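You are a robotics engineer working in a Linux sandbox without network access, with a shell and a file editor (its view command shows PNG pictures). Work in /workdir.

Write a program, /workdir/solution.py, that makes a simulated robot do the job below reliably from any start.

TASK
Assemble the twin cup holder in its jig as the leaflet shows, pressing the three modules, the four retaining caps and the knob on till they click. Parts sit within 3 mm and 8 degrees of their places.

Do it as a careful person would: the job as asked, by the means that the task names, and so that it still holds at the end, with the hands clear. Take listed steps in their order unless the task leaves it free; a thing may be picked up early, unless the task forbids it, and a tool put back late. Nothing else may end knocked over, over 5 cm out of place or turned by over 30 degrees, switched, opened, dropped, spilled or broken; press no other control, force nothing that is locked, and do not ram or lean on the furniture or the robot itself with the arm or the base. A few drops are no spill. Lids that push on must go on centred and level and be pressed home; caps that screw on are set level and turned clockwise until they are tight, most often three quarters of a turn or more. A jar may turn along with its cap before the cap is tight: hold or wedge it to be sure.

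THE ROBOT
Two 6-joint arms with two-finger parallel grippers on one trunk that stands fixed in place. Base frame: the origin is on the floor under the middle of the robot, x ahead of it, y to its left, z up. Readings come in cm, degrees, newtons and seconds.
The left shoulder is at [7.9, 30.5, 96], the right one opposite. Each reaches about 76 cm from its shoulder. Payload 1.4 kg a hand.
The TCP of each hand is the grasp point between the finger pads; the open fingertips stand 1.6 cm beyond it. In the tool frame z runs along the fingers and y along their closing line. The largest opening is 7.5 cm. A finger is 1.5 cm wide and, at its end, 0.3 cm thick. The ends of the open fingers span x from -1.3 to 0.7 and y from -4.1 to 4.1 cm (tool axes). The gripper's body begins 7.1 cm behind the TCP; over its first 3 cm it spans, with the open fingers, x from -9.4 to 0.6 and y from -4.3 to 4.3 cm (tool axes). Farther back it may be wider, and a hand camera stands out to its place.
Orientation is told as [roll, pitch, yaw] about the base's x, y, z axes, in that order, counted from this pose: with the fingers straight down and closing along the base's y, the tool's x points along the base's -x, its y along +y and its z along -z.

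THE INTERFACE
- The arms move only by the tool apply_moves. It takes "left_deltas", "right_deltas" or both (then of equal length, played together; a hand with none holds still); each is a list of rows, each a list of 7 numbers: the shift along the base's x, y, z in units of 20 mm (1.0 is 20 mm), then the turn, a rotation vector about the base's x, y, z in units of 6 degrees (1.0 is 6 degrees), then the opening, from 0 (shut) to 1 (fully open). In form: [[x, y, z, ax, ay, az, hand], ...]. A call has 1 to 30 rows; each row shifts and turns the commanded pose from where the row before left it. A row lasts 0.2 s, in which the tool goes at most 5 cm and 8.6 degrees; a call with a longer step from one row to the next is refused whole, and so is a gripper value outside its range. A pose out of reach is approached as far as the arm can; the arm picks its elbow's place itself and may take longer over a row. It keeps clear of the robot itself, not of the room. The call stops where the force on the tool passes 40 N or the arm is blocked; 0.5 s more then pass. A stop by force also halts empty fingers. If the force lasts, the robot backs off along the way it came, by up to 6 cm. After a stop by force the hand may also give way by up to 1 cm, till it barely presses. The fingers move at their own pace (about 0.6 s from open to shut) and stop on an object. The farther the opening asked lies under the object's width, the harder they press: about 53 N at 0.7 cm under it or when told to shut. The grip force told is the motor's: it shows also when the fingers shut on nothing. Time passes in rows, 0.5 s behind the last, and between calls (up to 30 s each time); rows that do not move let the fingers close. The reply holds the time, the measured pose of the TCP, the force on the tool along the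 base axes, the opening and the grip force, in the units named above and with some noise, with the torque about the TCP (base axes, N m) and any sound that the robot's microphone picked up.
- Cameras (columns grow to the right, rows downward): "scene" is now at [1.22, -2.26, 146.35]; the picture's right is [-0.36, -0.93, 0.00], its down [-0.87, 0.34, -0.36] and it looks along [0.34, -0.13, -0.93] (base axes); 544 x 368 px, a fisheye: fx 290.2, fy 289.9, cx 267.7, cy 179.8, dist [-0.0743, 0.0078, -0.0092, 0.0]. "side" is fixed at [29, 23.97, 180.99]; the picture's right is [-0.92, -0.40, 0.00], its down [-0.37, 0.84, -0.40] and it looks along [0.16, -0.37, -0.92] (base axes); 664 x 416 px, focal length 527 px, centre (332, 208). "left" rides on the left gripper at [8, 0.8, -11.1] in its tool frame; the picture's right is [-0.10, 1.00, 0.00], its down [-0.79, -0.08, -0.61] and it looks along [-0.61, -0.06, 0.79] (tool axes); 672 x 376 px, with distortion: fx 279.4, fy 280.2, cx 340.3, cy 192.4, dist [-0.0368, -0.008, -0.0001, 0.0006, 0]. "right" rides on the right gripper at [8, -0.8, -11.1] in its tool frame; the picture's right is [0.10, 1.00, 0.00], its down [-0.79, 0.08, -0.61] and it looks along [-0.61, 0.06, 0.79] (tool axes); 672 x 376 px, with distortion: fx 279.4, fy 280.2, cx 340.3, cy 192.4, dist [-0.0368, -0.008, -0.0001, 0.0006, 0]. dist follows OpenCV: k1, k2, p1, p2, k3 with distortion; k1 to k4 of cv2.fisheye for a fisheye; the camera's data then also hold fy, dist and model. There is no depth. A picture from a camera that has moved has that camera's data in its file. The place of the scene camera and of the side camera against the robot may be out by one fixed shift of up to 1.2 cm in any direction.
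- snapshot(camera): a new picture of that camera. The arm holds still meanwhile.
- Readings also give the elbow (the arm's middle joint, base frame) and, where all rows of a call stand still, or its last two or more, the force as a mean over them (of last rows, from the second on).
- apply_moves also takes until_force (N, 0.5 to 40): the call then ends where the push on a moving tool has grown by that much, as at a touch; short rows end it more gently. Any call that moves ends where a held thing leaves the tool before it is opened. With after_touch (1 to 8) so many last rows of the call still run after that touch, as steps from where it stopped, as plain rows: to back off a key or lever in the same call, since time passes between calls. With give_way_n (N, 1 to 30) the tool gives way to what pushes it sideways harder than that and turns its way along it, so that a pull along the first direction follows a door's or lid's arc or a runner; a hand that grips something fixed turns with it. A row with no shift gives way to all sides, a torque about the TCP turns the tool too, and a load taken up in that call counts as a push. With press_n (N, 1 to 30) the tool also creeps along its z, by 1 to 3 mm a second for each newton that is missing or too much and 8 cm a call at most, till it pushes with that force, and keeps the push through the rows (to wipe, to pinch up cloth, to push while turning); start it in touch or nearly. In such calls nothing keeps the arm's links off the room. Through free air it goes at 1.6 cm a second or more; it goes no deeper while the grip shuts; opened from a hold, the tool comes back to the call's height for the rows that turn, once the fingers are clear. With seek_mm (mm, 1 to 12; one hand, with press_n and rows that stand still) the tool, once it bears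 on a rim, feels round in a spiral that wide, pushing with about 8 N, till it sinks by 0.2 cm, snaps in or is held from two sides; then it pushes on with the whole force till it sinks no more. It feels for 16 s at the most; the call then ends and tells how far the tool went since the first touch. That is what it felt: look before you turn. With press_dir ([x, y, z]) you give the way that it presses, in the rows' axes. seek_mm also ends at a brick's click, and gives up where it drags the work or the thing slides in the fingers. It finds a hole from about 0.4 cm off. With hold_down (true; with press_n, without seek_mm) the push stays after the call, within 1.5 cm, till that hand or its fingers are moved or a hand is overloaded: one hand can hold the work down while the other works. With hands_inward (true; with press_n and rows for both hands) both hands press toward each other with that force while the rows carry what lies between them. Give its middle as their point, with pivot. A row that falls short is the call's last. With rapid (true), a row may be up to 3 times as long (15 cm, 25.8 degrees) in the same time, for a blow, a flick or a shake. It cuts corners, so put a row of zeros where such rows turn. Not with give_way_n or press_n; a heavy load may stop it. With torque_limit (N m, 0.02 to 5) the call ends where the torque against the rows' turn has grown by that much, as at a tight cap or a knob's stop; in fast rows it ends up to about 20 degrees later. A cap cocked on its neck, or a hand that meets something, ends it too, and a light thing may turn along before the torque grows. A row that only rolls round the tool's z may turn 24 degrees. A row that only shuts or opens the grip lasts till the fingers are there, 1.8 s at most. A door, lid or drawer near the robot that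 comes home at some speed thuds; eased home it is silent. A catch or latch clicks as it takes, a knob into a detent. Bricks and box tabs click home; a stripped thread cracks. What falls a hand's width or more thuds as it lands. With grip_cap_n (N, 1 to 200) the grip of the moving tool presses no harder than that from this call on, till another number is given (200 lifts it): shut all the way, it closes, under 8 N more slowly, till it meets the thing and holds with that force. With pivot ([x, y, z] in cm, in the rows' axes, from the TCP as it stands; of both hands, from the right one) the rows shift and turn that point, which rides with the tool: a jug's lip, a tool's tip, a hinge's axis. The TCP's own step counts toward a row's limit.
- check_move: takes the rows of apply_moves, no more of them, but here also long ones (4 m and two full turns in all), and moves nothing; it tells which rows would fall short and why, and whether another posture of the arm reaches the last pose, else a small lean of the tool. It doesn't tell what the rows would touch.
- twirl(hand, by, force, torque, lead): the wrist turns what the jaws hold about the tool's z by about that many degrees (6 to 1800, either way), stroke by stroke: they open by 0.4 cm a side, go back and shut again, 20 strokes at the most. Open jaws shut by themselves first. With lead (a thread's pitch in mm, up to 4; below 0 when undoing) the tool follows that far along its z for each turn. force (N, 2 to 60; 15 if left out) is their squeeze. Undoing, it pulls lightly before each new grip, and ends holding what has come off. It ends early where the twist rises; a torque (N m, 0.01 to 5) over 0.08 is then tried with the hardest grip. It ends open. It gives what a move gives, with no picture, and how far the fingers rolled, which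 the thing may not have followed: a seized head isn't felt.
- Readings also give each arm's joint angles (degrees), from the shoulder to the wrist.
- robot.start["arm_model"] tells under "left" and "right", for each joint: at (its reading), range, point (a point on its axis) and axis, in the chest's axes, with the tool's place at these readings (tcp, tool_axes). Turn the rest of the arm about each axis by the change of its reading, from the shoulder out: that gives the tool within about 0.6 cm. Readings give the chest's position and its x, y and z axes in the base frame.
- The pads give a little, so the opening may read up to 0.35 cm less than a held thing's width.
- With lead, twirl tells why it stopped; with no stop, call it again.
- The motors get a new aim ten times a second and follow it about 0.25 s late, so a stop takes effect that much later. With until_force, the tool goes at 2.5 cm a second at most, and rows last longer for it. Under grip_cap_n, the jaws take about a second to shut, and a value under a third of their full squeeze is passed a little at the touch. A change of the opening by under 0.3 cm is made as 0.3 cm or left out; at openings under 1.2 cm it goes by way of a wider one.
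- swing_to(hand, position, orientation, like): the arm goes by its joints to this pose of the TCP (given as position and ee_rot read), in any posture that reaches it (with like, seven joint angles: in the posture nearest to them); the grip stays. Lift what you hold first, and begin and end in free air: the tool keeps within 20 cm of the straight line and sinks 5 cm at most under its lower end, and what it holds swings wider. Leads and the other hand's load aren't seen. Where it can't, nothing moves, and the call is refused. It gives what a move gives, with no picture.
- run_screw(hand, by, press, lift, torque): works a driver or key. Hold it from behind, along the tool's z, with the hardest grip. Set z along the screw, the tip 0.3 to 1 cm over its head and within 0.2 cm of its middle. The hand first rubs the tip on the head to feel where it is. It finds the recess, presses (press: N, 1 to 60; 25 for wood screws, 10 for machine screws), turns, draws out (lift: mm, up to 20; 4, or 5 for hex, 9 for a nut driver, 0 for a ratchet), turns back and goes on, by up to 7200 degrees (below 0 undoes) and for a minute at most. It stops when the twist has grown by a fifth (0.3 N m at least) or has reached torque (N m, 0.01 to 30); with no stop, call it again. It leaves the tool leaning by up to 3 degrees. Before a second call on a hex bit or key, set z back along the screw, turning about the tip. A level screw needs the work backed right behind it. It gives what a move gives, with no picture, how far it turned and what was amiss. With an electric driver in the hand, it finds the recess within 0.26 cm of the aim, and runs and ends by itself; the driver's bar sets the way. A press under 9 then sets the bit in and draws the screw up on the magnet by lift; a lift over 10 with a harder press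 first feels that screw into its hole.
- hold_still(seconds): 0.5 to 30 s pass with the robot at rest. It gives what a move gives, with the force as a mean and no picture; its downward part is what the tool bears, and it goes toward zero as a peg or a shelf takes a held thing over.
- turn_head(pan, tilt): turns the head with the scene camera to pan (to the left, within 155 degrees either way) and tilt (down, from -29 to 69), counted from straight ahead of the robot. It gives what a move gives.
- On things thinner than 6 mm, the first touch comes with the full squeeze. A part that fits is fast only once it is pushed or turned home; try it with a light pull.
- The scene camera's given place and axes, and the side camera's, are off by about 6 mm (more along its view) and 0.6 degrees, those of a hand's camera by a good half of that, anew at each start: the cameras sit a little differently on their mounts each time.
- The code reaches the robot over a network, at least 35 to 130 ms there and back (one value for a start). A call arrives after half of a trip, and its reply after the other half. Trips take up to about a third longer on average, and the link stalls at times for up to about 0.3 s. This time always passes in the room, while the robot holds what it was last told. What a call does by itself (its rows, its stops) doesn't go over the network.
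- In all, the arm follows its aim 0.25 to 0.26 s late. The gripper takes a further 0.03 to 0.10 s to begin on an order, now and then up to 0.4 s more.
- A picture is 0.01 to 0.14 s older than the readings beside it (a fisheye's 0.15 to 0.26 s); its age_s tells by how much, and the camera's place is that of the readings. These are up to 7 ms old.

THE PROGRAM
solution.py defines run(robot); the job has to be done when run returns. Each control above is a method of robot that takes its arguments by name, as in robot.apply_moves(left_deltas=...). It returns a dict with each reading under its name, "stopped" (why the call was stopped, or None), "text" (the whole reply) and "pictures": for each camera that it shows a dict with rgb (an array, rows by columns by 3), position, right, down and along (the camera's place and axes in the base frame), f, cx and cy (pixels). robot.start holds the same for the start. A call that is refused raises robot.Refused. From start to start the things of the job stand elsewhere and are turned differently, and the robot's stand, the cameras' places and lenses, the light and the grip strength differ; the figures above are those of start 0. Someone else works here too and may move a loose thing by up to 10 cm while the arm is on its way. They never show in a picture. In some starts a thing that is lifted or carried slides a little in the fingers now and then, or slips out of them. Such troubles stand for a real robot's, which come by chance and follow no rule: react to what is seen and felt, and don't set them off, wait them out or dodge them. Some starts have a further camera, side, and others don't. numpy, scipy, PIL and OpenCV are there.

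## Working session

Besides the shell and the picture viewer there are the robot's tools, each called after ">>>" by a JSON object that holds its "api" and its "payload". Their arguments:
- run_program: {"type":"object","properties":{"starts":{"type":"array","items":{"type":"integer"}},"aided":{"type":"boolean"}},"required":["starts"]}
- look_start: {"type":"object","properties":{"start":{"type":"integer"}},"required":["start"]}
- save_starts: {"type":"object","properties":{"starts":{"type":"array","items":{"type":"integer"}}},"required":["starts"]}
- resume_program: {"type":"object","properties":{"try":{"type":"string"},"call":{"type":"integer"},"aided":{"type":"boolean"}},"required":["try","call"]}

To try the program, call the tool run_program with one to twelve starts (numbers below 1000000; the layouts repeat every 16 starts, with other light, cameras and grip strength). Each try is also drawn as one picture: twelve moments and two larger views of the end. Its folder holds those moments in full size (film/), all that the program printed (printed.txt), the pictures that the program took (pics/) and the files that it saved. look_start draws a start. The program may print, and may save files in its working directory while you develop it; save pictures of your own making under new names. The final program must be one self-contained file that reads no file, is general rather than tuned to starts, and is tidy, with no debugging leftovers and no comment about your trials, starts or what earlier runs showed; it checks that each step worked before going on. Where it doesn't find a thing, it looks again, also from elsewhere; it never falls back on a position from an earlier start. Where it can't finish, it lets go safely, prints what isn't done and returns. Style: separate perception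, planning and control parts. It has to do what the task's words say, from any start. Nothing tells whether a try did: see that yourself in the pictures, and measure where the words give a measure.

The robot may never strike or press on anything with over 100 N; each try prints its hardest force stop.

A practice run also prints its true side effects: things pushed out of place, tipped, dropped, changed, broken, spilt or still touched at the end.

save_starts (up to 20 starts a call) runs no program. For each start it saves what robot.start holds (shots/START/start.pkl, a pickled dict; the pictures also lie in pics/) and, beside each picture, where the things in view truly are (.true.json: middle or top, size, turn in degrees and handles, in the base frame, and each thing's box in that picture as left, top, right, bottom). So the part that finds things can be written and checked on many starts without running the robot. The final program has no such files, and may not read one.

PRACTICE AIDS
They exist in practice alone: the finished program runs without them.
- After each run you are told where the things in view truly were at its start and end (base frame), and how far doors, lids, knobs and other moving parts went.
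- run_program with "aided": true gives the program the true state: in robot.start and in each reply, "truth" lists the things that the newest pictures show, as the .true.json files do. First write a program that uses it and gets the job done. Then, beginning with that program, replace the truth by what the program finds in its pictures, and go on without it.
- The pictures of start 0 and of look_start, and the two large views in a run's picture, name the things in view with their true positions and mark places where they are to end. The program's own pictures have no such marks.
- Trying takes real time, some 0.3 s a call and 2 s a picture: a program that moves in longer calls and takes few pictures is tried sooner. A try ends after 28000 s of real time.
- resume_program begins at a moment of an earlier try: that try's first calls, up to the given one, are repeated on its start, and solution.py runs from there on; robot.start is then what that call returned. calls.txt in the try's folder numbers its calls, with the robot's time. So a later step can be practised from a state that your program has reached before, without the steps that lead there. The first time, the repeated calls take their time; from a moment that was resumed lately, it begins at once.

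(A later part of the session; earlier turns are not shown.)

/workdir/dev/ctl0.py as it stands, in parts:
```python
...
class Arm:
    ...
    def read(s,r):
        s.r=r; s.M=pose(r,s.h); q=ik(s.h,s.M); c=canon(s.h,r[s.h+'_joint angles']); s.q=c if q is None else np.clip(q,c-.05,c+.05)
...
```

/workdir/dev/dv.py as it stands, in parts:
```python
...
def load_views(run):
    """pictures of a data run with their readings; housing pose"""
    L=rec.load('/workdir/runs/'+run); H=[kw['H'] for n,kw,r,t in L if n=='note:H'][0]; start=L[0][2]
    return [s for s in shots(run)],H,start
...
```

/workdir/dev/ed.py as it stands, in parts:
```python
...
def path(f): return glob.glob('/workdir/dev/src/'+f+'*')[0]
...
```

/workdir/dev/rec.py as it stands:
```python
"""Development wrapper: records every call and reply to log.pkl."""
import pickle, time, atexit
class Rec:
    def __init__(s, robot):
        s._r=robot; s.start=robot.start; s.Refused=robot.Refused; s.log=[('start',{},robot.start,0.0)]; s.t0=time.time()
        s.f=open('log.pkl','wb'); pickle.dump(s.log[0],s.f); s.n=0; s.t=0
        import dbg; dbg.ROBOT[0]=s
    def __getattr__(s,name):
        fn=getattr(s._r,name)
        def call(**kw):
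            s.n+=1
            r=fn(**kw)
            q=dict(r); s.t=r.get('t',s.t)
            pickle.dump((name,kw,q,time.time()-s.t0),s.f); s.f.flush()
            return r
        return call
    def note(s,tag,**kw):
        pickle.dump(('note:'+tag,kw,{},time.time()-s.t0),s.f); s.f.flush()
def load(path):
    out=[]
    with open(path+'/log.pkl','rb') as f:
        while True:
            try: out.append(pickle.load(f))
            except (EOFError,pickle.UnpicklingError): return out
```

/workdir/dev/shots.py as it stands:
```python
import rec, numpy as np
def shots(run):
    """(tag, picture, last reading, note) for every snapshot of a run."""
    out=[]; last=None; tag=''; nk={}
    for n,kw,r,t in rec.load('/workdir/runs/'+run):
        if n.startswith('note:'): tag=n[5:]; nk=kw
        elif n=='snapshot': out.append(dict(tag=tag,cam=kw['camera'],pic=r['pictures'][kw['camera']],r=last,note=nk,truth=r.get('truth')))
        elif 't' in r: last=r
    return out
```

```bash
cd /workdir/runs; python - <<'E'
import glob,pickle,re,os
for d in sorted(glob.glob('0[12]*_start*')):
    if not os.path.exists(d+'/log.pkl'): continue
    s=pickle.load(open(d+'/log.pkl','rb'))
    o=open(d+'/out.txt').read()
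    print(d,'truth' in s[2],len(re.findall('heard snap',o)),len(re.findall('HALT.*force on',o)),end=' | ')
E
echo; cd /workdir/dev; python - <<'E'
from dv import *
for run,t0,t1 in (('028_start113',1013,1016),('027_start89',888,891)):
    L=rec.load('/workdir/runs/'+run)
    for n,kw,r,t in L:
        if 't' in r and t0<=r['t']<=t1:
            print(run,n,r['text'][:900].replace('\n',' | ')); print()
E
```

```text
019_start0 True 8 0 | 019_start10 True 8 1 | 019_start2 True 3 0 | 019_start4 True 2 0 | 019_start6 True 3 0 | 019_start9 True 5 0 | 020_start17 True 8 0 | 020_start18 True 8 0 | 020_start19 True 8 0 | 020_start20 True 8 0 | 020_start21 True 0 0 | 020_start22 True 8 0 | 020_start25 True 8 0 | 020_start27 True 3 0 | 021_start17 True 0 0 | 021_start18 True 0 0 | 021_start19 True 0 0 | 021_start20 True 1 0 | 021_start21 True 0 0 | 021_start22 True 0 0 | 021_start23 True 0 2 | 021_start25 True 0 0 | 021_start27 True 0 2 | 022_start32 True 8 1 | 022_start37 True 8 0 | 022_start39 True 8 0 | 022_start40 True 8 0 | 022_start42 True 8 0 | 022_start43 True 8 0 | 022_start44 True 8 0 | 022_start45 True 8 0 | 022_start46 True 8 0 | 022_start47 True 6 0 | 023_start47 True 0 0 | 024_start48 True 2 1 | 024_start49 True 3 0 | 024_start50 True 3 0 | 024_start51 True 3 0 | 024_start52 True 1 1 | 024_start54 True 3 0 | 024_start57 True 3 0 | 024_start63 True 3 1 | 025_start64 True 8 0 | 025_start65 True 8 0 | 025_start66 True 8 0 | 025_start67 True 8 0 | 025_start68 True 8 1 | 025_start70 True 0 0 | 025_start72 True 8 0 | 025_start73 True 0 0 | 025_start76 True 8 0 | 025_start79 True 8 0 | 026_start102 True 0 0 | 026_start118 True 0 0 | 026_start134 True 0 0 | 026_start150 True 0 0 | 026_start166 True 0 0 | 026_start182 True 0 0 | 026_start80 True 0 0 | 026_start81 True 0 0 |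 026_start85 True 0 0 | 026_start86 True 0 0 | 027_start101 True 8 0 | 027_start198 True 8 0 | 027_start214 True 8 0 | 027_start88 True 8 0 | 027_start89 True 8 0 | 027_start92 True 8 1 | 027_start95 True 8 0 | 027_start97 True 0 0 | 027_start98 True 8 0 | 027_start99 True 8 0 | 028_start100 False 8 1 | 028_start103 False 8 1 | 028_start106 False 8 1 | 028_start107 False 8 0 | 028_start108 False 8 1 | 028_start109 False 8 1 | 028_start110 False 8 1 | 028_start111 False 8 0 | 028_start112 False 8 0 | 028_start113 False 8 1 | 
028_start113 apply_moves t: 1013.7 | left_position: [26.14, 33.31, 99.35] | left_ee_rot: [-3.6, -1.4, 2.7] | left_wrist_force: [0.2, -0.2, 0.0] | left_ft_torque: [0.03, -0.02, 0.01] | left_width: 2.49 | left_finger_force: 0.0 | left_joint angles: [-10.7, -6.1, 0.0, 107.1, 78.1, 86.3, -8.0] | left_elbow: [5.19, 29.82, 122.3] | right_position: [46.44, -8.02, 83.84] | right_ee_rot: [2.1, -8.4, 44.9] | right_wrist_force: [-2.4, -1.9, 11.0] | right_ft_torque: [0.02, 0.03, -0.03] | right_width: 0.0 | right_finger_force: 44.5 | right_joint angles: [28.5, 50.2, 0.0, 64.1, 58.2, 85.6, -16.3] | right_elbow: [25.6, -19.39, 112.9] | right joints allow a turn about the tool's z of: [140.0, -100.0] | chest position: [-0.02, 0.0, 96.0] | chest axes: [[1.0, 0.0, 0.0002], [0.0, 1.0, 0.0], [-0.0002, 0.0, 1.0]] | head pan, tilt: [-22.2, 50.2]

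028_start113 apply_moves t: 1015.3 | left_position: [26.15, 33.33, 99.34] | left_ee_rot: [-3.5, -1.4, 2.7] | left_wrist_force: [0.0, 0.0, 0.1] | left_ft_torque: [-0.04, 0.01, -0.03] | left_width: 2.49 | left_finger_force: 0.0 | left_joint angles: [-10.7, -6.1, 0.0, 107.1, 78.1, 86.3, -8.0] | left_elbow: [5.19, 29.9, 122.3] | right_position: [46.47, -7.89, 83.44] | right_ee_rot: [2.3, -8.3, 44.9] | right_wrist_force: [1.2, 0.7, 0.1] | right_ft_torque: [-0.01, 0.02, 0.03] | right_width: 0.0 | right_finger_force: 0.1 | right_joint angles: [28.5, 51.0, 0.0, 63.7, 58.0, 85.5, -16.3] | right_elbow: [25.79, -19.21, 112.59] | right joints allow a turn about the tool's z of: [140.0, -100.0] | chest position: [-0.0, 0.0, 96.0] | chest axes: [[1.0, 0.0, 0.0], [0.0, 1.0, 0.0], [0.0, 0.0, 1.0]] | head pan, tilt: [-22.2, 50.2] | heard: snap | stops so far: 1, the hardest at 40 N | stopped in row 4 (right hand): the force on the tool passed its limit at 40 N (the readings

027_start89 apply_moves t: 888.2 | left_position: [26.11, 32.49, 98.93] | left_ee_rot: [0.6, -3.1, -0.6] | left_wrist_force: [0.7, 0.1, 0.0] | left_ft_torque: [0.02, -0.02, -0.02] | left_width: 1.52 | left_finger_force: 0.0 | left_joint angles: [-5.5, -8.6, 0.0, 109.9, 75.4, 90.3, -6.1] | left_elbow: [4.1, 29.79, 122.09] | right_position: [50.71, -11.93, 82.79] | right_ee_rot: [0.2, -11.6, 23.7] | right_wrist_force: [0.6, 0.3, 17.2] | right_ft_torque: [-0.05, 0.12, -0.02] | right_width: 0.0 | right_finger_force: 41.3 | right_joint angles: [22.0, 52.4, 0.0, 62.5, 53.5, 89.5, -1.7] | right_elbow: [27.3, -21.4, 112.09] | right joints allow a turn about the tool's z of: [120.0, -120.0] | chest position: [-0.02, 0.01, 96.01] | chest axes: [[1.0, 0.0, 0.0002], [0.0, 1.0, -0.0001], [-0.0002, 0.0001, 1.0]] | head pan, tilt: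 [-27.5, 68.8]

027_start89 apply_moves t: 889.6 | left_position: [26.11, 32.49, 98.93] | left_ee_rot: [0.6, -3.1, -0.6] | left_wrist_force: [0.7, 0.4, 1.0] | left_ft_torque: [-0.02, -0.02, -0.06] | left_width: 1.52 | left_finger_force: 0.0 | left_joint angles: [-5.5, -8.6, 0.0, 109.9, 75.4, 90.3, -6.1] | left_elbow: [4.1, 29.79, 122.09] | right_position: [50.76, -11.9, 82.01] | right_ee_rot: [0.3, -11.2, 23.7] | right_wrist_force: [-1.9, -0.3, 23.1] | right_ft_torque: [-0.04, 0.08, -0.02] | right_width: 0.0 | right_finger_force: 41.6 | right_joint angles: [22.0, 53.5, 0.0, 62.3, 53.0, 89.4, -1.7] | right_elbow: [27.49, -21.3, 111.7] | right joints allow a turn about the tool's z of: [120.0, -120.0] | chest position: [-0.03, 0.01, 96.01] | chest axes: [[1.0, 0.0, 0.0004], [0.0, 1.0, -0.0001], [-0.0004, 0.0001, 1.0]] | head pan, tilt: [-27.5, 68.8] | heard: snap

027_start89 apply_moves t: 890.8 | left_position: [26.11, 32.49, 98.93] | left_ee_rot: [0.6, -3.1, -0.6] | left_wrist_force: [1.0, -0.4, -0.1] | left_ft_torque: [0.0, 0.0, 0.01] | left_width: 1.52 | left_finger_force: 0.0 | left_joint angles: [-5.5, -8.6, 0.0, 109.9, 75.4, 90.3, -6.1] | left_elbow: [4.1, 29.79, 122.09] | right_position: [50.86, -11.9, 82.72] | right_ee_rot: [0.2, -11.7, 23.7] | right_wrist_force: [-7.0, -2.8, -0.9] | right_ft_torque: [0.01, -0.05, -0.01] | right_width: 0.0 | right_finger_force: 41.9 | right_joint angles: [21.9, 52.8, 0.0, 62.0, 53.5, 89.5, -1.7] | right_elbow: [27.4, -21.4, 112.01] | right joints allow a turn about the tool's z of: [120.0, -120.0] | chest position: [-0.0, -0.0, 96.01] | chest axes: [[1.0, 0.0, 0.0], [0.0, 1.0, 0.0], [0.0, 0.0, 1.0]] | head pan, tilt: [-27.5, 68.8]
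```

```bash
cd /workdir/dev; cat build.py; python build.py final; cd ..; wc solution.py; awk 'length>120{print FILENAME":"FNR": "length}' solution.py; python -m pyflakes solution.py 2>&1 | head; sed -n 1,470p solution.py
```

```text
import sys,glob,re
src=''.join(open(f).read() for f in sorted(glob.glob('/workdir/dev/src/*.py')))
src=src.replace("import itertools\n","import itertools\nimport sys; sys.path.insert(0,'/workdir/dev'); from dbg import log, dump  #dbg\n",1)
open('/workdir/dev/lib.py','w').write(src)
if len(sys.argv)>1:
    if sys.argv[1]=='final': src=''.join(l for l in src.splitlines(True) if '#dbg' not in l); extra=''
    elif sys.argv[1]=='debug': extra='\n'+open('/workdir/dev/exp_debug.py').read()
    else: extra='\n'+open(f'/workdir/dev/{sys.argv[1]}.py').read()
    open('/workdir/solution.py','w').write(src.rstrip('\n')+'\n'+extra)
  3143  19501 163148 solution.py
solution.py:630: 122
solution.py:632: 121
solution.py:923: 122
solution.py:1325: 123
solution.py:1437: 121
solution.py:1489: 122
solution.py:1591: 127
solution.py:1625: 123
solution.py:1633: 121
solution.py:1980: 121
solution.py:2188: 128
solution.py:2609: 121
solution.py:2886: 127
solution.py:2993: 123
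python3.13: No module named pyflakes
"""Assembles the twin cup holder in its jig, in the order of the leaflet.

The file has five parts: geometry and models, perception, planning, control, and the job itself.
Lengths are in cm and angles in degrees unless a name says otherwise; poses are 4 x 4 matrices.
"""
import itertools
from contextlib import suppress
from copy import copy
from dataclasses import dataclass, field

import cv2
import numpy as np
from scipy.spatial.transform import Rotation

# ======================================================================================
# Geometry
# ======================================================================================

DEG = np.pi / 180
X_AXIS, Y_AXIS, Z_AXIS = np.eye(3)
TABLE_Z = 74.0
norm = np.linalg.norm


def pose(rotation=None, position=(0, 0, 0)):
    """Pose (or stack of poses) from rotation and position."""
    rotation = np.eye(3) if rotation is None else np.asarray(rotation)
    position = np.asarray(position, float)
    out = np.zeros(np.broadcast_shapes(rotation.shape[:-2], position.shape[:-1]) + (4, 4))
    out[..., :3, :3], out[..., :3, 3], out[..., 3, 3] = rotation, position, 1
    return out


def shift(x=0.0, y=0.0, z=0.0):
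    return pose(None, (x, y, z))


def inverse(m):
    back = np.swapaxes(m[..., :3, :3], -1, -2)
    return pose(back, -(back @ m[..., :3, 3:])[..., 0])


def carry(m, points):
    """Points moved by a pose, or by each pose of a stack."""
    points = np.asarray(points, float)
    if points.ndim == 1:
        return m[..., :3, :3] @ points + m[..., :3, 3]
    offset = m[:3, 3] if m.ndim == 2 else m[..., None, :3, 3]
    return points @ np.swapaxes(m[..., :3, :3], -1, -2) + offset


def rot(axis, angle):
    """Rotation (or stack of rotations) about the coordinate axis with that index."""
    angle = np.asarray(angle, float) * DEG
    i, j = (axis + 1) % 3, (axis + 2) % 3
    out = np.zeros(angle.shape + (3, 3))
    out[..., axis, axis] = 1
    out[..., i, i] = out[..., j, j] = np.cos(angle)
    out[..., j, i] = np.sin(angle)
    out[..., i, j] = -out[..., j, i]
    return out


def turn(vector):
    return Rotation.from_rotvec(np.asarray(vector, float) * DEG).as_matrix()


def turn_of(rotation):
    return Rotation.from_matrix(rotation).as_rotvec() / DEG


def nudge(m, step):
    """Pose shifted by step[:3] and turned about its origin by step[3:], in the outer axes."""
    return pose(turn(step[3:]) @ m[:3, :3], m[:3, 3] + step[:3])


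def gap(a, b):
    """The step that nudges pose b onto pose a."""
    turned = turn_of(a[..., :3, :3] @ np.swapaxes(b[..., :3, :3], -1, -2))
    return np.concatenate([a[..., :3, 3] - b[..., :3, 3], turned], -1)


def lever(arm):
    """Matrix that gives a body's step at a point from its step at another point, arm before it."""
    out = np.eye(6)
    out[:3, 3:] = np.cross(np.eye(3), arm).T * DEG
    return out


def lifted(m, height):
    return shift(z=height) @ m


def unit(v):
    v = np.asarray(v, float)
    return v / np.maximum(norm(v, axis=-1, keepdims=True), 1e-12)


def heading(m):
    return np.arctan2(m[1, 0], m[0, 0]) / DEG


# ======================================================================================
# Models: shapes
# ======================================================================================

def rectangle(x0, x1, y0, y1):
    return np.array([(x0, y0), (x1, y0), (x1, y1), (x0, y1)], float)


def arc(radius, start, end, centre=(0, 0), step=7.5):
    angles = np.linspace(start, end, int(np.ceil(abs(end - start) / step)) + 1) * DEG
    return np.c_[np.cos(angles), np.sin(angles)] * radius + centre


def circle(radius, centre=(0, 0), step=7.5):
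    return arc(radius, 0, 360, centre, step)[:-1]


def rounded(half_x, half_y, radius):
    corners = [(1, 1), (-1, 1), (-1, -1), (1, -1)]
    return np.vstack([arc(radius, 90 * k, 90 * k + 90, (u * (half_x - radius), v * (half_y - radius)), 15)
                      for k, (u, v) in enumerate(corners)])


class Prism:
    """An outline with holes (all counter-clockwise), drawn out along z from low to high.

    Its lower rim may be bevelled. The frame places it in the shape that it belongs to.
    """

    def __init__(self, outline, low, high, colour, holes=(), frame=None, bevel=0.0, spacing=0.2):
        self.loops = [np.asarray(outline, float)] + [np.asarray(h, float)[::-1] for h in holes]
        self.low, self.high, self.colour, self.bevel, self.spacing = low, high, colour, bevel, spacing
        self.frame = np.eye(4) if frame is None else frame
        self.corner = self.loops[0].min(0) - 1.0
        size = self.loops[0].max(0) + 1.0 - self.corner
        self.cell = max(size.max() / 900, 0.015)
        solid = np.zeros((size[::-1] / self.cell).astype(int) + 1, np.uint8)
        cv2.fillPoly(solid, [np.int32((loop - self.corner) / self.cell * 16) for loop in self.loops], 1, shift=4)
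        outside, inside = (cv2.distanceTransform(m, cv2.DIST_L2, 5) for m in (1 - solid, solid))
        self.field = (outside - inside + solid) * self.cell

    def _flat_distance(self, places):
        cells = (places - self.corner) / self.cell
        inner = np.clip(cells, 0, np.array(self.field.shape[::-1]) - 1)
        index = (inner + 0.5).astype(int)
        return self.field[index[..., 1], index[..., 0]] + norm(cells - inner, axis=-1) * self.cell

    def distance(self, points):
        """Signed distance of points (in the shape's frame) from the prism."""
        local = (points - self.frame[:3, 3]) @ self.frame[:3, :3]
        flat, below = self._flat_distance(local[..., :2]), self.low - local[..., 2]
        found = np.maximum(flat, np.maximum(below, local[..., 2] - self.high))
        return np.maximum(found, (flat + below + self.bevel) * 0.707) if self.bevel else found

    def _rim(self):
        """Points along the outline and the holes, with the direction and the outward normal there."""
        for loop in self.loops:
            sides = np.roll(loop, -1, 0) - loop
            ends = np.cumsum(norm(sides, axis=1))
            places = np.arange(self.spacing / 2, ends[-1], self.spacing)
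            for place, k in zip(places, np.searchsorted(ends, places)):
                along = unit(np.r_[sides[k], 0])
                yield np.r_[loop[k] + sides[k], 0] - along * (ends[k] - place), along, np.cross(along, Z_AXIS)

    def _heights(self):
        low = self.low + self.bevel
        count = max(1, round((self.high - low) / self.spacing))
        return low + (np.arange(count) + 0.5) / count * (self.high - low)

    def _placed(self, rows, vectors):
        rows = np.array(rows, float)
        rows[:, :3 * vectors] = (rows[:, :3 * vectors].reshape(-1, 3) @ self.frame[:3, :3].T).reshape(len(rows), -1)
        rows[:, :3] += self.frame[:3, 3]
        return rows

    def edges(self):
        """Rows of point, tangent, the normals of the two faces that meet there, and 1 if the edge is round."""
        rows = []
        for point, along, out in self._rim():
            under = unit(out - Z_AXIS) if self.bevel else -Z_AXIS
            rows.append(np.r_[point + self.high * Z_AXIS, along, out, Z_AXIS, 0])
            rows.append(np.r_[point + (self.low + self.bevel) * Z_AXIS, along, out, under, 0])
            if self.bevel:
                rows.append(np.r_[point + self.low * Z_AXIS - self.bevel * out, along, under, -Z_AXIS, 0])
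        for loop in self.loops:
            outs = np.cross(unit(np.c_[np.roll(loop, -1, 0) - loop, np.zeros(len(loop))]), Z_AXIS)
            for k, point in enumerate(loop):
                smooth = outs[k] @ outs[k - 1] > 0.8
                rows += [np.r_[point, z, Z_AXIS, outs[k], outs[k - 1], smooth] for z in self._heights()]
        return self._placed(rows, 4)

    def skin(self):
        """Rows of point and normal, spread over the faces."""
        rows = [np.r_[point + z * Z_AXIS, out] for point, _, out in self._rim() for z in self._heights()]
        low, high = self.loops[0].min(0), self.loops[0].max(0)
        lines = [np.linspace(a, b, 2 * max(1, round((b - a) / self.spacing)) + 1)[1::2] for a, b in zip(low, high)]
        grid = np.stack(np.meshgrid(*lines), -1).reshape(-1, 2)
        rows += [[*place, z, 0, 0, up] for place in grid[self._flat_distance(grid) < -0.05]
                 for z, up in ((self.high, 1), (self.low, -1))]
        return self._placed(rows, 2)

    def vertices(self):
        return carry(self.frame, np.vstack([np.c_[self.loops[0], np.full(len(self.loops[0]), z)]
                                            for z in (self.low, self.high)]))


class Shape:
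    """A rigid body made of prisms, with the edges and the coloured skin that a camera can see of it."""

    def __init__(self, *prisms):
        self.prisms = prisms
        self.vertices = np.vstack([p.vertices() for p in prisms])
        self.centre = (self.vertices.min(0) + self.vertices.max(0)) / 2
        self.radius = norm(self.vertices - self.centre, axis=1).max()
        skins = [p.skin() for p in prisms]
        rows, colours = np.vstack(skins), np.repeat([p.colour for p in prisms], [len(s) for s in skins])
        outer = self.distance(rows[:, :3] + 0.04 * rows[:, 3:]) > 0.02
        self.skin, self.skin_normals, self.colours = rows[outer, :3], rows[outer, 3:], colours[outer]
        self._sample()

    def _sample(self):
        rows = np.vstack([p.edges() for p in self.prisms])
        # Edges that lie within the body or in a flat part of its skin don't show.
        first, second = rows[:, 6:9], rows[:, 9:12]
        probes = [rows[:, :3] + 0.06 * unit(v) for v in (first + second, first - second, second - first)]
        buried = np.array([self.distance(p) < 0 for p in probes])
        sharp = (first * second).sum(1) < 0.5
        rows = rows[~buried[0] & ((buried[1] == buried[2]) | ~sharp)]
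        self.points, self.tangents = rows[:, :3], rows[:, 3:6]
        self.normals, self.round = rows[:, 6:12].reshape(-1, 2, 3), rows[:, 12] > 0

    def distance(self, points):
        return np.min([p.distance(points) for p in self.prisms], axis=0)

    def edges_at(self, where, index):
        """Some of its edge points and their tangents, with the body at a pose."""
        return carry(where, self.points[index]), self.tangents[index] @ where[:3, :3].T

    def hides(self, points, eye):
        """Which of the points the body hides from the eye (all in the shape's frame)."""
        rays = unit(eye - points)
        middle = ((self.centre - points) * rays).sum(1)
        chord = self.radius ** 2 - (norm(self.centre - points, axis=1) ** 2 - middle ** 2)
        near = np.flatnonzero((chord > 0) & (middle > -self.radius))
        hidden = np.zeros(len(points), bool)
        travelled = np.maximum(middle[near] - np.sqrt(chord[near]), 0.08)
        end = middle[near] + np.sqrt(chord[near])
        for _ in range(40):
            if not len(near):
                break
            free = self.distance(points[near] + rays[near] * travelled[:, None])
            hidden[near] = free < -0.02
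            travelled = travelled + np.maximum(free, 0.06)
            going = ~hidden[near] & (travelled < end)
            near, travelled, end = near[going], travelled[going], end[going]
        return hidden

    def seen_edges(self, eye):
        """Indices of the edge points that show from the eye."""
        facing = (self.normals * unit(eye - self.points)[:, None]).sum(2) > 0
        index = np.flatnonzero(np.where(self.round, facing[:, 0] != facing[:, 1], facing.any(1)))
        return index[~self.hides(self.points[index], eye)]


class Stencil(Shape):
    """A body that is matched in pictures by the upper rims of its first prism alone."""

    def _sample(self):
        rows = self.prisms[0].edges()
        rows = rows[rows[:, 11] > 0.9]
        self.points, self.tangents = rows[:, :3], rows[:, 3:6]

    def seen_edges(self, eye):
        return np.arange(len(self.points))


# ======================================================================================
# Models: the robot
# ======================================================================================
# Joints are counted alike for both arms: azimuth, shoulder, elbow, wrist pitch, wrist side, roll.

HANDS = ("left", "right")
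SIDE = {"left": 1, "right": -1}
BASE = {hand: np.array([6.0, 30.0 * side, 96.0]) for hand, side in SIDE.items()}
SHOULDER_OUT, UPPER_ARM, FOREARM, WRIST, HAND, TCP_OUT = 2.0, 26.4, 25.22, 7.4, 16.64, 4.39
ELBOW_STRAIGHT = 13.79
JOINT_LOW = np.array([-148, -88, ELBOW_STRAIGHT, -88, -88, -118.0])
JOINT_HIGH = np.array([148, 118, 175, 88, 88, 118.0])
STIFFNESS = np.array([80, 80, 80, 10, 10, 10.0]) * DEG      # N m per degree
LINK_GIVE = 0.022                                           # cm per N that the links yield, unseen by the readings
FINGERS_DOWN = np.diag([-1.0, 1.0, -1.0])
MAX_OPENING = 7.5
TIP = np.array([0.05, 0.0, 1.6])                            # middle of the fingertips, in the tool frame
TIP_EDGE = np.array([0.55, 0.0, 1.58])                      # their edge that touches first when the hand leans
PAD = np.array([0.05, 0.0, 1.2])                            # where the fingertips pinch a part


def links(hand, q):
    """Shoulder, elbow, pitch joint and wrist centre, the frame of the wrist link, and the tool's pose."""
    azimuth, shoulder, elbow, pitch, side, roll = np.moveaxis(np.asarray(q, float), -1, 0)
    plane = rot(2, azimuth)
    p1 = BASE[hand] + plane[..., 0] * SHOULDER_OUT
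    p2 = p1 + (plane @ rot(1, shoulder))[..., 2] * UPPER_ARM
    p3 = p2 + (plane @ rot(1, shoulder + elbow - ELBOW_STRAIGHT))[..., 2] * FOREARM
    wrist = plane @ rot(1, shoulder + elbow + pitch - 180)
    p4 = p3 - wrist[..., 2] * WRIST
    palm = wrist @ rot(0, side) @ rot(2, roll)
    return (p1, p2, p3, p4), wrist, pose(palm @ FINGERS_DOWN, p4 + palm @ np.array([-TCP_OUT, 0, -HAND]))


def forward(hand, q):
    return links(hand, q)[2]


def backward(hand, tool, least_bend=None):
    """Joint angles for a tool pose or a stack of them.

    Out of reach they are NaN or, if the elbow's least bend is given, those that come nearest.
    """
    palm = tool[..., :3, :3] @ FINGERS_DOWN
    centre = tool[..., :3, 3] - palm @ np.array([-TCP_OUT, 0, -HAND]) - BASE[hand]
    azimuth = np.arctan2(centre[..., 1], centre[..., 0]) / DEG
    rest = rot(2, -azimuth) @ palm
    side = np.arcsin(np.clip(-rest[..., 1, 2], -1, 1))
    lean = np.arctan2(rest[..., 0, 2], rest[..., 2, 2])
    roll = np.arctan2(rest[..., 1, 0], rest[..., 1, 1])
    out = np.hypot(centre[..., 0], centre[..., 1]) - SHOULDER_OUT + WRIST * np.sin(lean)
    up = centre[..., 2] + WRIST * np.cos(lean)
    with np.errstate(invalid="ignore"):
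        bend = np.arccos((out ** 2 + up ** 2 - UPPER_ARM ** 2 - FOREARM ** 2) / (2 * UPPER_ARM * FOREARM))
    if least_bend is not None:
        bend = np.fmax(bend, least_bend * DEG)
    shoulder = np.arctan2(out, up) - np.arctan2(FOREARM * np.sin(bend), UPPER_ARM + FOREARM * np.cos(bend))
    elbow = bend + ELBOW_STRAIGHT * DEG
    return np.stack([azimuth * DEG, shoulder, elbow, lean + np.pi - shoulder - elbow, side, roll], -1) / DEG


def within_limits(q, margin=4.0):
    return np.clip(q, JOINT_LOW + margin, JOINT_HIGH - margin)


def joint_axes(hand, q):
    """A point on each joint's axis and its direction, the wrist link's frame, and the tool's pose."""
    (p1, p2, p3, p4), wrist, tool = links(hand, q)
    across = wrist[..., 1]
    axes = np.stack([Z_AXIS + 0 * across, across, across, across, wrist[..., 0], -tool[..., :3, 2]], -2)
    return np.stack([BASE[hand] + 0 * p1, p1, p2, p3, p4, p4], -2), axes, wrist, tool


def torques_for(hand, q, force, point):
    """Joint torques (N m) with which the arm puts that force on a point."""
    points, axes, _, _ = joint_axes(hand, q)
    return (np.cross(point - points, force) * axes).sum(-1) / 100


def weight_torques(hand, q):
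    """Rough torques (N m) of the arm's own weight about its joints."""
    points, axes, wrist, tool = joint_axes(hand, q)
    p1, p2, p3, p4 = (points[..., k, :] for k in range(1, 5))
    masses = ((1.47, (p1 + p2) / 2), (0.98, (p2 + p3) / 2), (0.47, p3 - 5.5 * wrist[..., 2]), (0.4, p4),
              (0.6, carry(tool, [-3.4, 0, -8.6])))
    total = np.zeros(np.shape(q))
    for last, (mass, centre) in enumerate(masses, 2):
        moment = np.cross(centre[..., None, :] - points, -9.81 * mass * Z_AXIS)
        total[..., :last] += (moment * axes).sum(-1)[..., :last] / 100
    return total


def camera_mount(hand):
    """Nominal pose of the hand's camera in the tool frame."""
    angles = [90 + 7.08 * SIDE[hand], -37.56, 4.32 * SIDE[hand]]
    return pose(Rotation.from_euler("zyx", angles, degrees=True).as_matrix(), (8.0, 0.8 * SIDE[hand], -11.1))


def attitude(yaw, lean=0.0, sideways=0.0):
    """Tool axes with the fingers down, turned by yaw and leaning away from the hand's camera."""
    return rot(2, yaw) @ rot(1, -np.asarray(lean, float)) @ rot(0, sideways) @ FINGERS_DOWN


# Outlines of one finger in the tool frame, with the jaws shut: the outer edge of the face toward
# the camera, and the far edge of the gripping face.
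FINGER_FRONT = np.array([(0.62, y, z) for y, z in ((0.31, 1.2), (0.49, 0.2), (0.65, -0.8), (0.96, -1.8),
                                                   (1.4, -2.8), (1.81, -3.8), (2.23, -4.8), (2.54, -5.8))])
FINGER_BACK = np.array([(-0.71, 0, 1.19), (-1.24, 0, 0.59), (-1.75, 0, 0.01), (-2.65, 0.07, -0.93),
                        (-3.41, 0.12, -1.78), (-4.05, 0.16, -2.49)])
FINGER_POINT = np.vstack([FINGER_FRONT[:3], FINGER_BACK[:4], [(x, y, 1.6) for x in (0.6, -0.5) for y in (0, 0.27)],
                          [(0.6, 0, -0.7)]])
FINGER_ROOT = np.vstack([FINGER_FRONT[2:], FINGER_BACK[3:],
                         [(0.6, 0, -0.7), (-5.6, 0.2, -3.0), (-5.6, 1.5, -7.0), (0.6, 0.2, -7.0), (0.6, 2.6, -6.7)]])


def finger_cloud():
    """Points on one shut finger, from its tip to the gripper's body."""
    sections = [(1.6, -0.5, 0.3), (1.2, -0.75, 0.32), (0.7, -1.2, 0.4), (0.1, -1.75, 0.5), (-0.7, -2.6, 0.65),
                (-1.6, -3.8, 0.9), (-2.5, -5.2, 1.3), (-3.4, -7.7, 1.65)]
    points = []
    for z, back, thick in sections:
        points += [(0.62, 0, z), (back, 0, z)]
        points += [(x, thick, z) for x in np.linspace(0.62, back, 3 if z > -1 else 4)]
    return np.array(points)


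FINGER_CLOUD = finger_cloud()
BODY_CLOUD = np.array([*itertools.product((-9.4, -6.0, -2.7, 0.6), (-4.3, -1.5, 1.5, 4.3), (-7.1,)),
                       *itertools.product((-9.4, 0.6), (-4.3, 4.3), (-10.0,)),
                       *itertools.product((-9.4,), (-2.0, 0.0, 2.0), (-3.6,)),
                       *((x, y, z) for x, z in ((7.2, -11.5), (8.8, -10.5), (10.0, -12.1)) for y in (-1.9, 0, 1.9)),
                       (4.0, 0.0, -11.0)])
WRIST_CLOUD = np.array([*itertools.product((-4.0, 10.0), (-3.0, 3.0), (-3.5, 3.5)), (0, -5, 7.4), (0, 5, 7.4)])


def on_both_fingers(points, opening):
    """The points of one shut finger, on either finger at that opening."""
    opened = points + np.multiply.outer(opening, Y_AXIS)[..., None, :] / 2
    return np.stack([opened, opened * (1, -1, 1)], -3)


def finger_points(tools, openings):
    """Points on both fingers, for a tool pose and its opening or for stacks of them."""
    points = on_both_fingers(FINGER_CLOUD, openings)
    return carry(tools, points.reshape(*points.shape[:-3], 2 * len(FINGER_CLOUD), 3))


# ======================================================================================
# Models: the cup holder
# ======================================================================================
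# The housing's frame lies in the middle of its top face: x to the right, y to the back, z up.
# A part's frame lies in the middle of its underside, as it stands when fitted.

HOUSING_TOP = TABLE_Z + 6.0
WELL_X, WELL_RADIUS, WELL_DEPTH, POCKET_DEPTH = 5.7, 3.7, 5.0, 2.05
POSTS = [(x, y) for y in (4.4, -4.4) for x in (-10.0, 10.0)]
POCKET_ANGLES = {-1: (90, 180, 270), 1: (0, 90, 270)}
# The jig is fixed to the bench. Boxes (x from, x to, y from, y to, height) stand for what else is there:
# the things of the next station, the leaflet on its stand, and the wall.
FURNITURE = [(-90, -36.8, 15, 70, 2), (-90, -42, 8.8, 70, 2), (-90, -42, 18, 70, 8), (-90, -55, -20, 70, 10),
             (-23.5, 24, 28.5, 70, 2), (-23.5, 24, 29.2, 70, 40), (36.5, 90, -70, 70, 80)]
LEAFLET_ZONE = (-30, 29, 24.7, 30)      # where it may stand: x from, x to, its foot's least y, and its lean
JIG_PLATE = (12.55, 6.85)
BENCH_FRONT, BENCH_BACK = -19.0, 34.0
TUMBLE = 11.0       # how far a dropped part commonly gets
CORNER_TILT = 7.0
UPRIGHT_PROFILE = pose(rot(0, 90))      # lets a prism's outline stand in the x-z plane


def well_outline(side):
    half = [(3.673, 0.447), (4.055, 0.447), (4.055, 0.933), (5.445, 0.933)]
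    pocket = np.array([(x, -y) for x, y in half] + half[::-1])
    pieces = []
    for angle in (0, 90, 180, 270):
        flat = rot(2, angle)[:2, :2]
        pieces.append(pocket @ flat.T if angle in POCKET_ANGLES[side] else flat[:, :1].T * WELL_RADIUS)
        pieces.append(arc(WELL_RADIUS, angle + 12, angle + 78))
    return np.vstack(pieces) + (side * WELL_X, 0)


def housing_shape():
    outline = rounded(11.6, 5.9, 1.2)
    holes = [well_outline(-1), well_outline(1), rectangle(-0.735, 0.735, -1.035, 1.035),
             rectangle(-0.93, 0.93, 3.07, 4.93), rectangle(-1.24, 1.24, -5.04, -2.96)]
    wells = [circle(WELL_RADIUS, (x, 0)) for x in (-WELL_X, WELL_X)]
    floor = TABLE_Z - HOUSING_TOP
    prisms = [Prism(outline, -POCKET_DEPTH, 0, "grey", holes, spacing=0.25),
              Prism(outline, -WELL_DEPTH, -POCKET_DEPTH, "grey", wells),
              Prism(outline, floor, -WELL_DEPTH, "grey"),
              Prism(rectangle(-JIG_PLATE[0], JIG_PLATE[0], -JIG_PLATE[1], JIG_PLATE[1]), floor, floor + 0.3, "grey")]
    for place in POSTS:
        prisms += [Prism(circle(0.68, place), 0, 0.8, "grey"), Prism(circle(0.3, place), 0.8, 2.5, "grey")]
```

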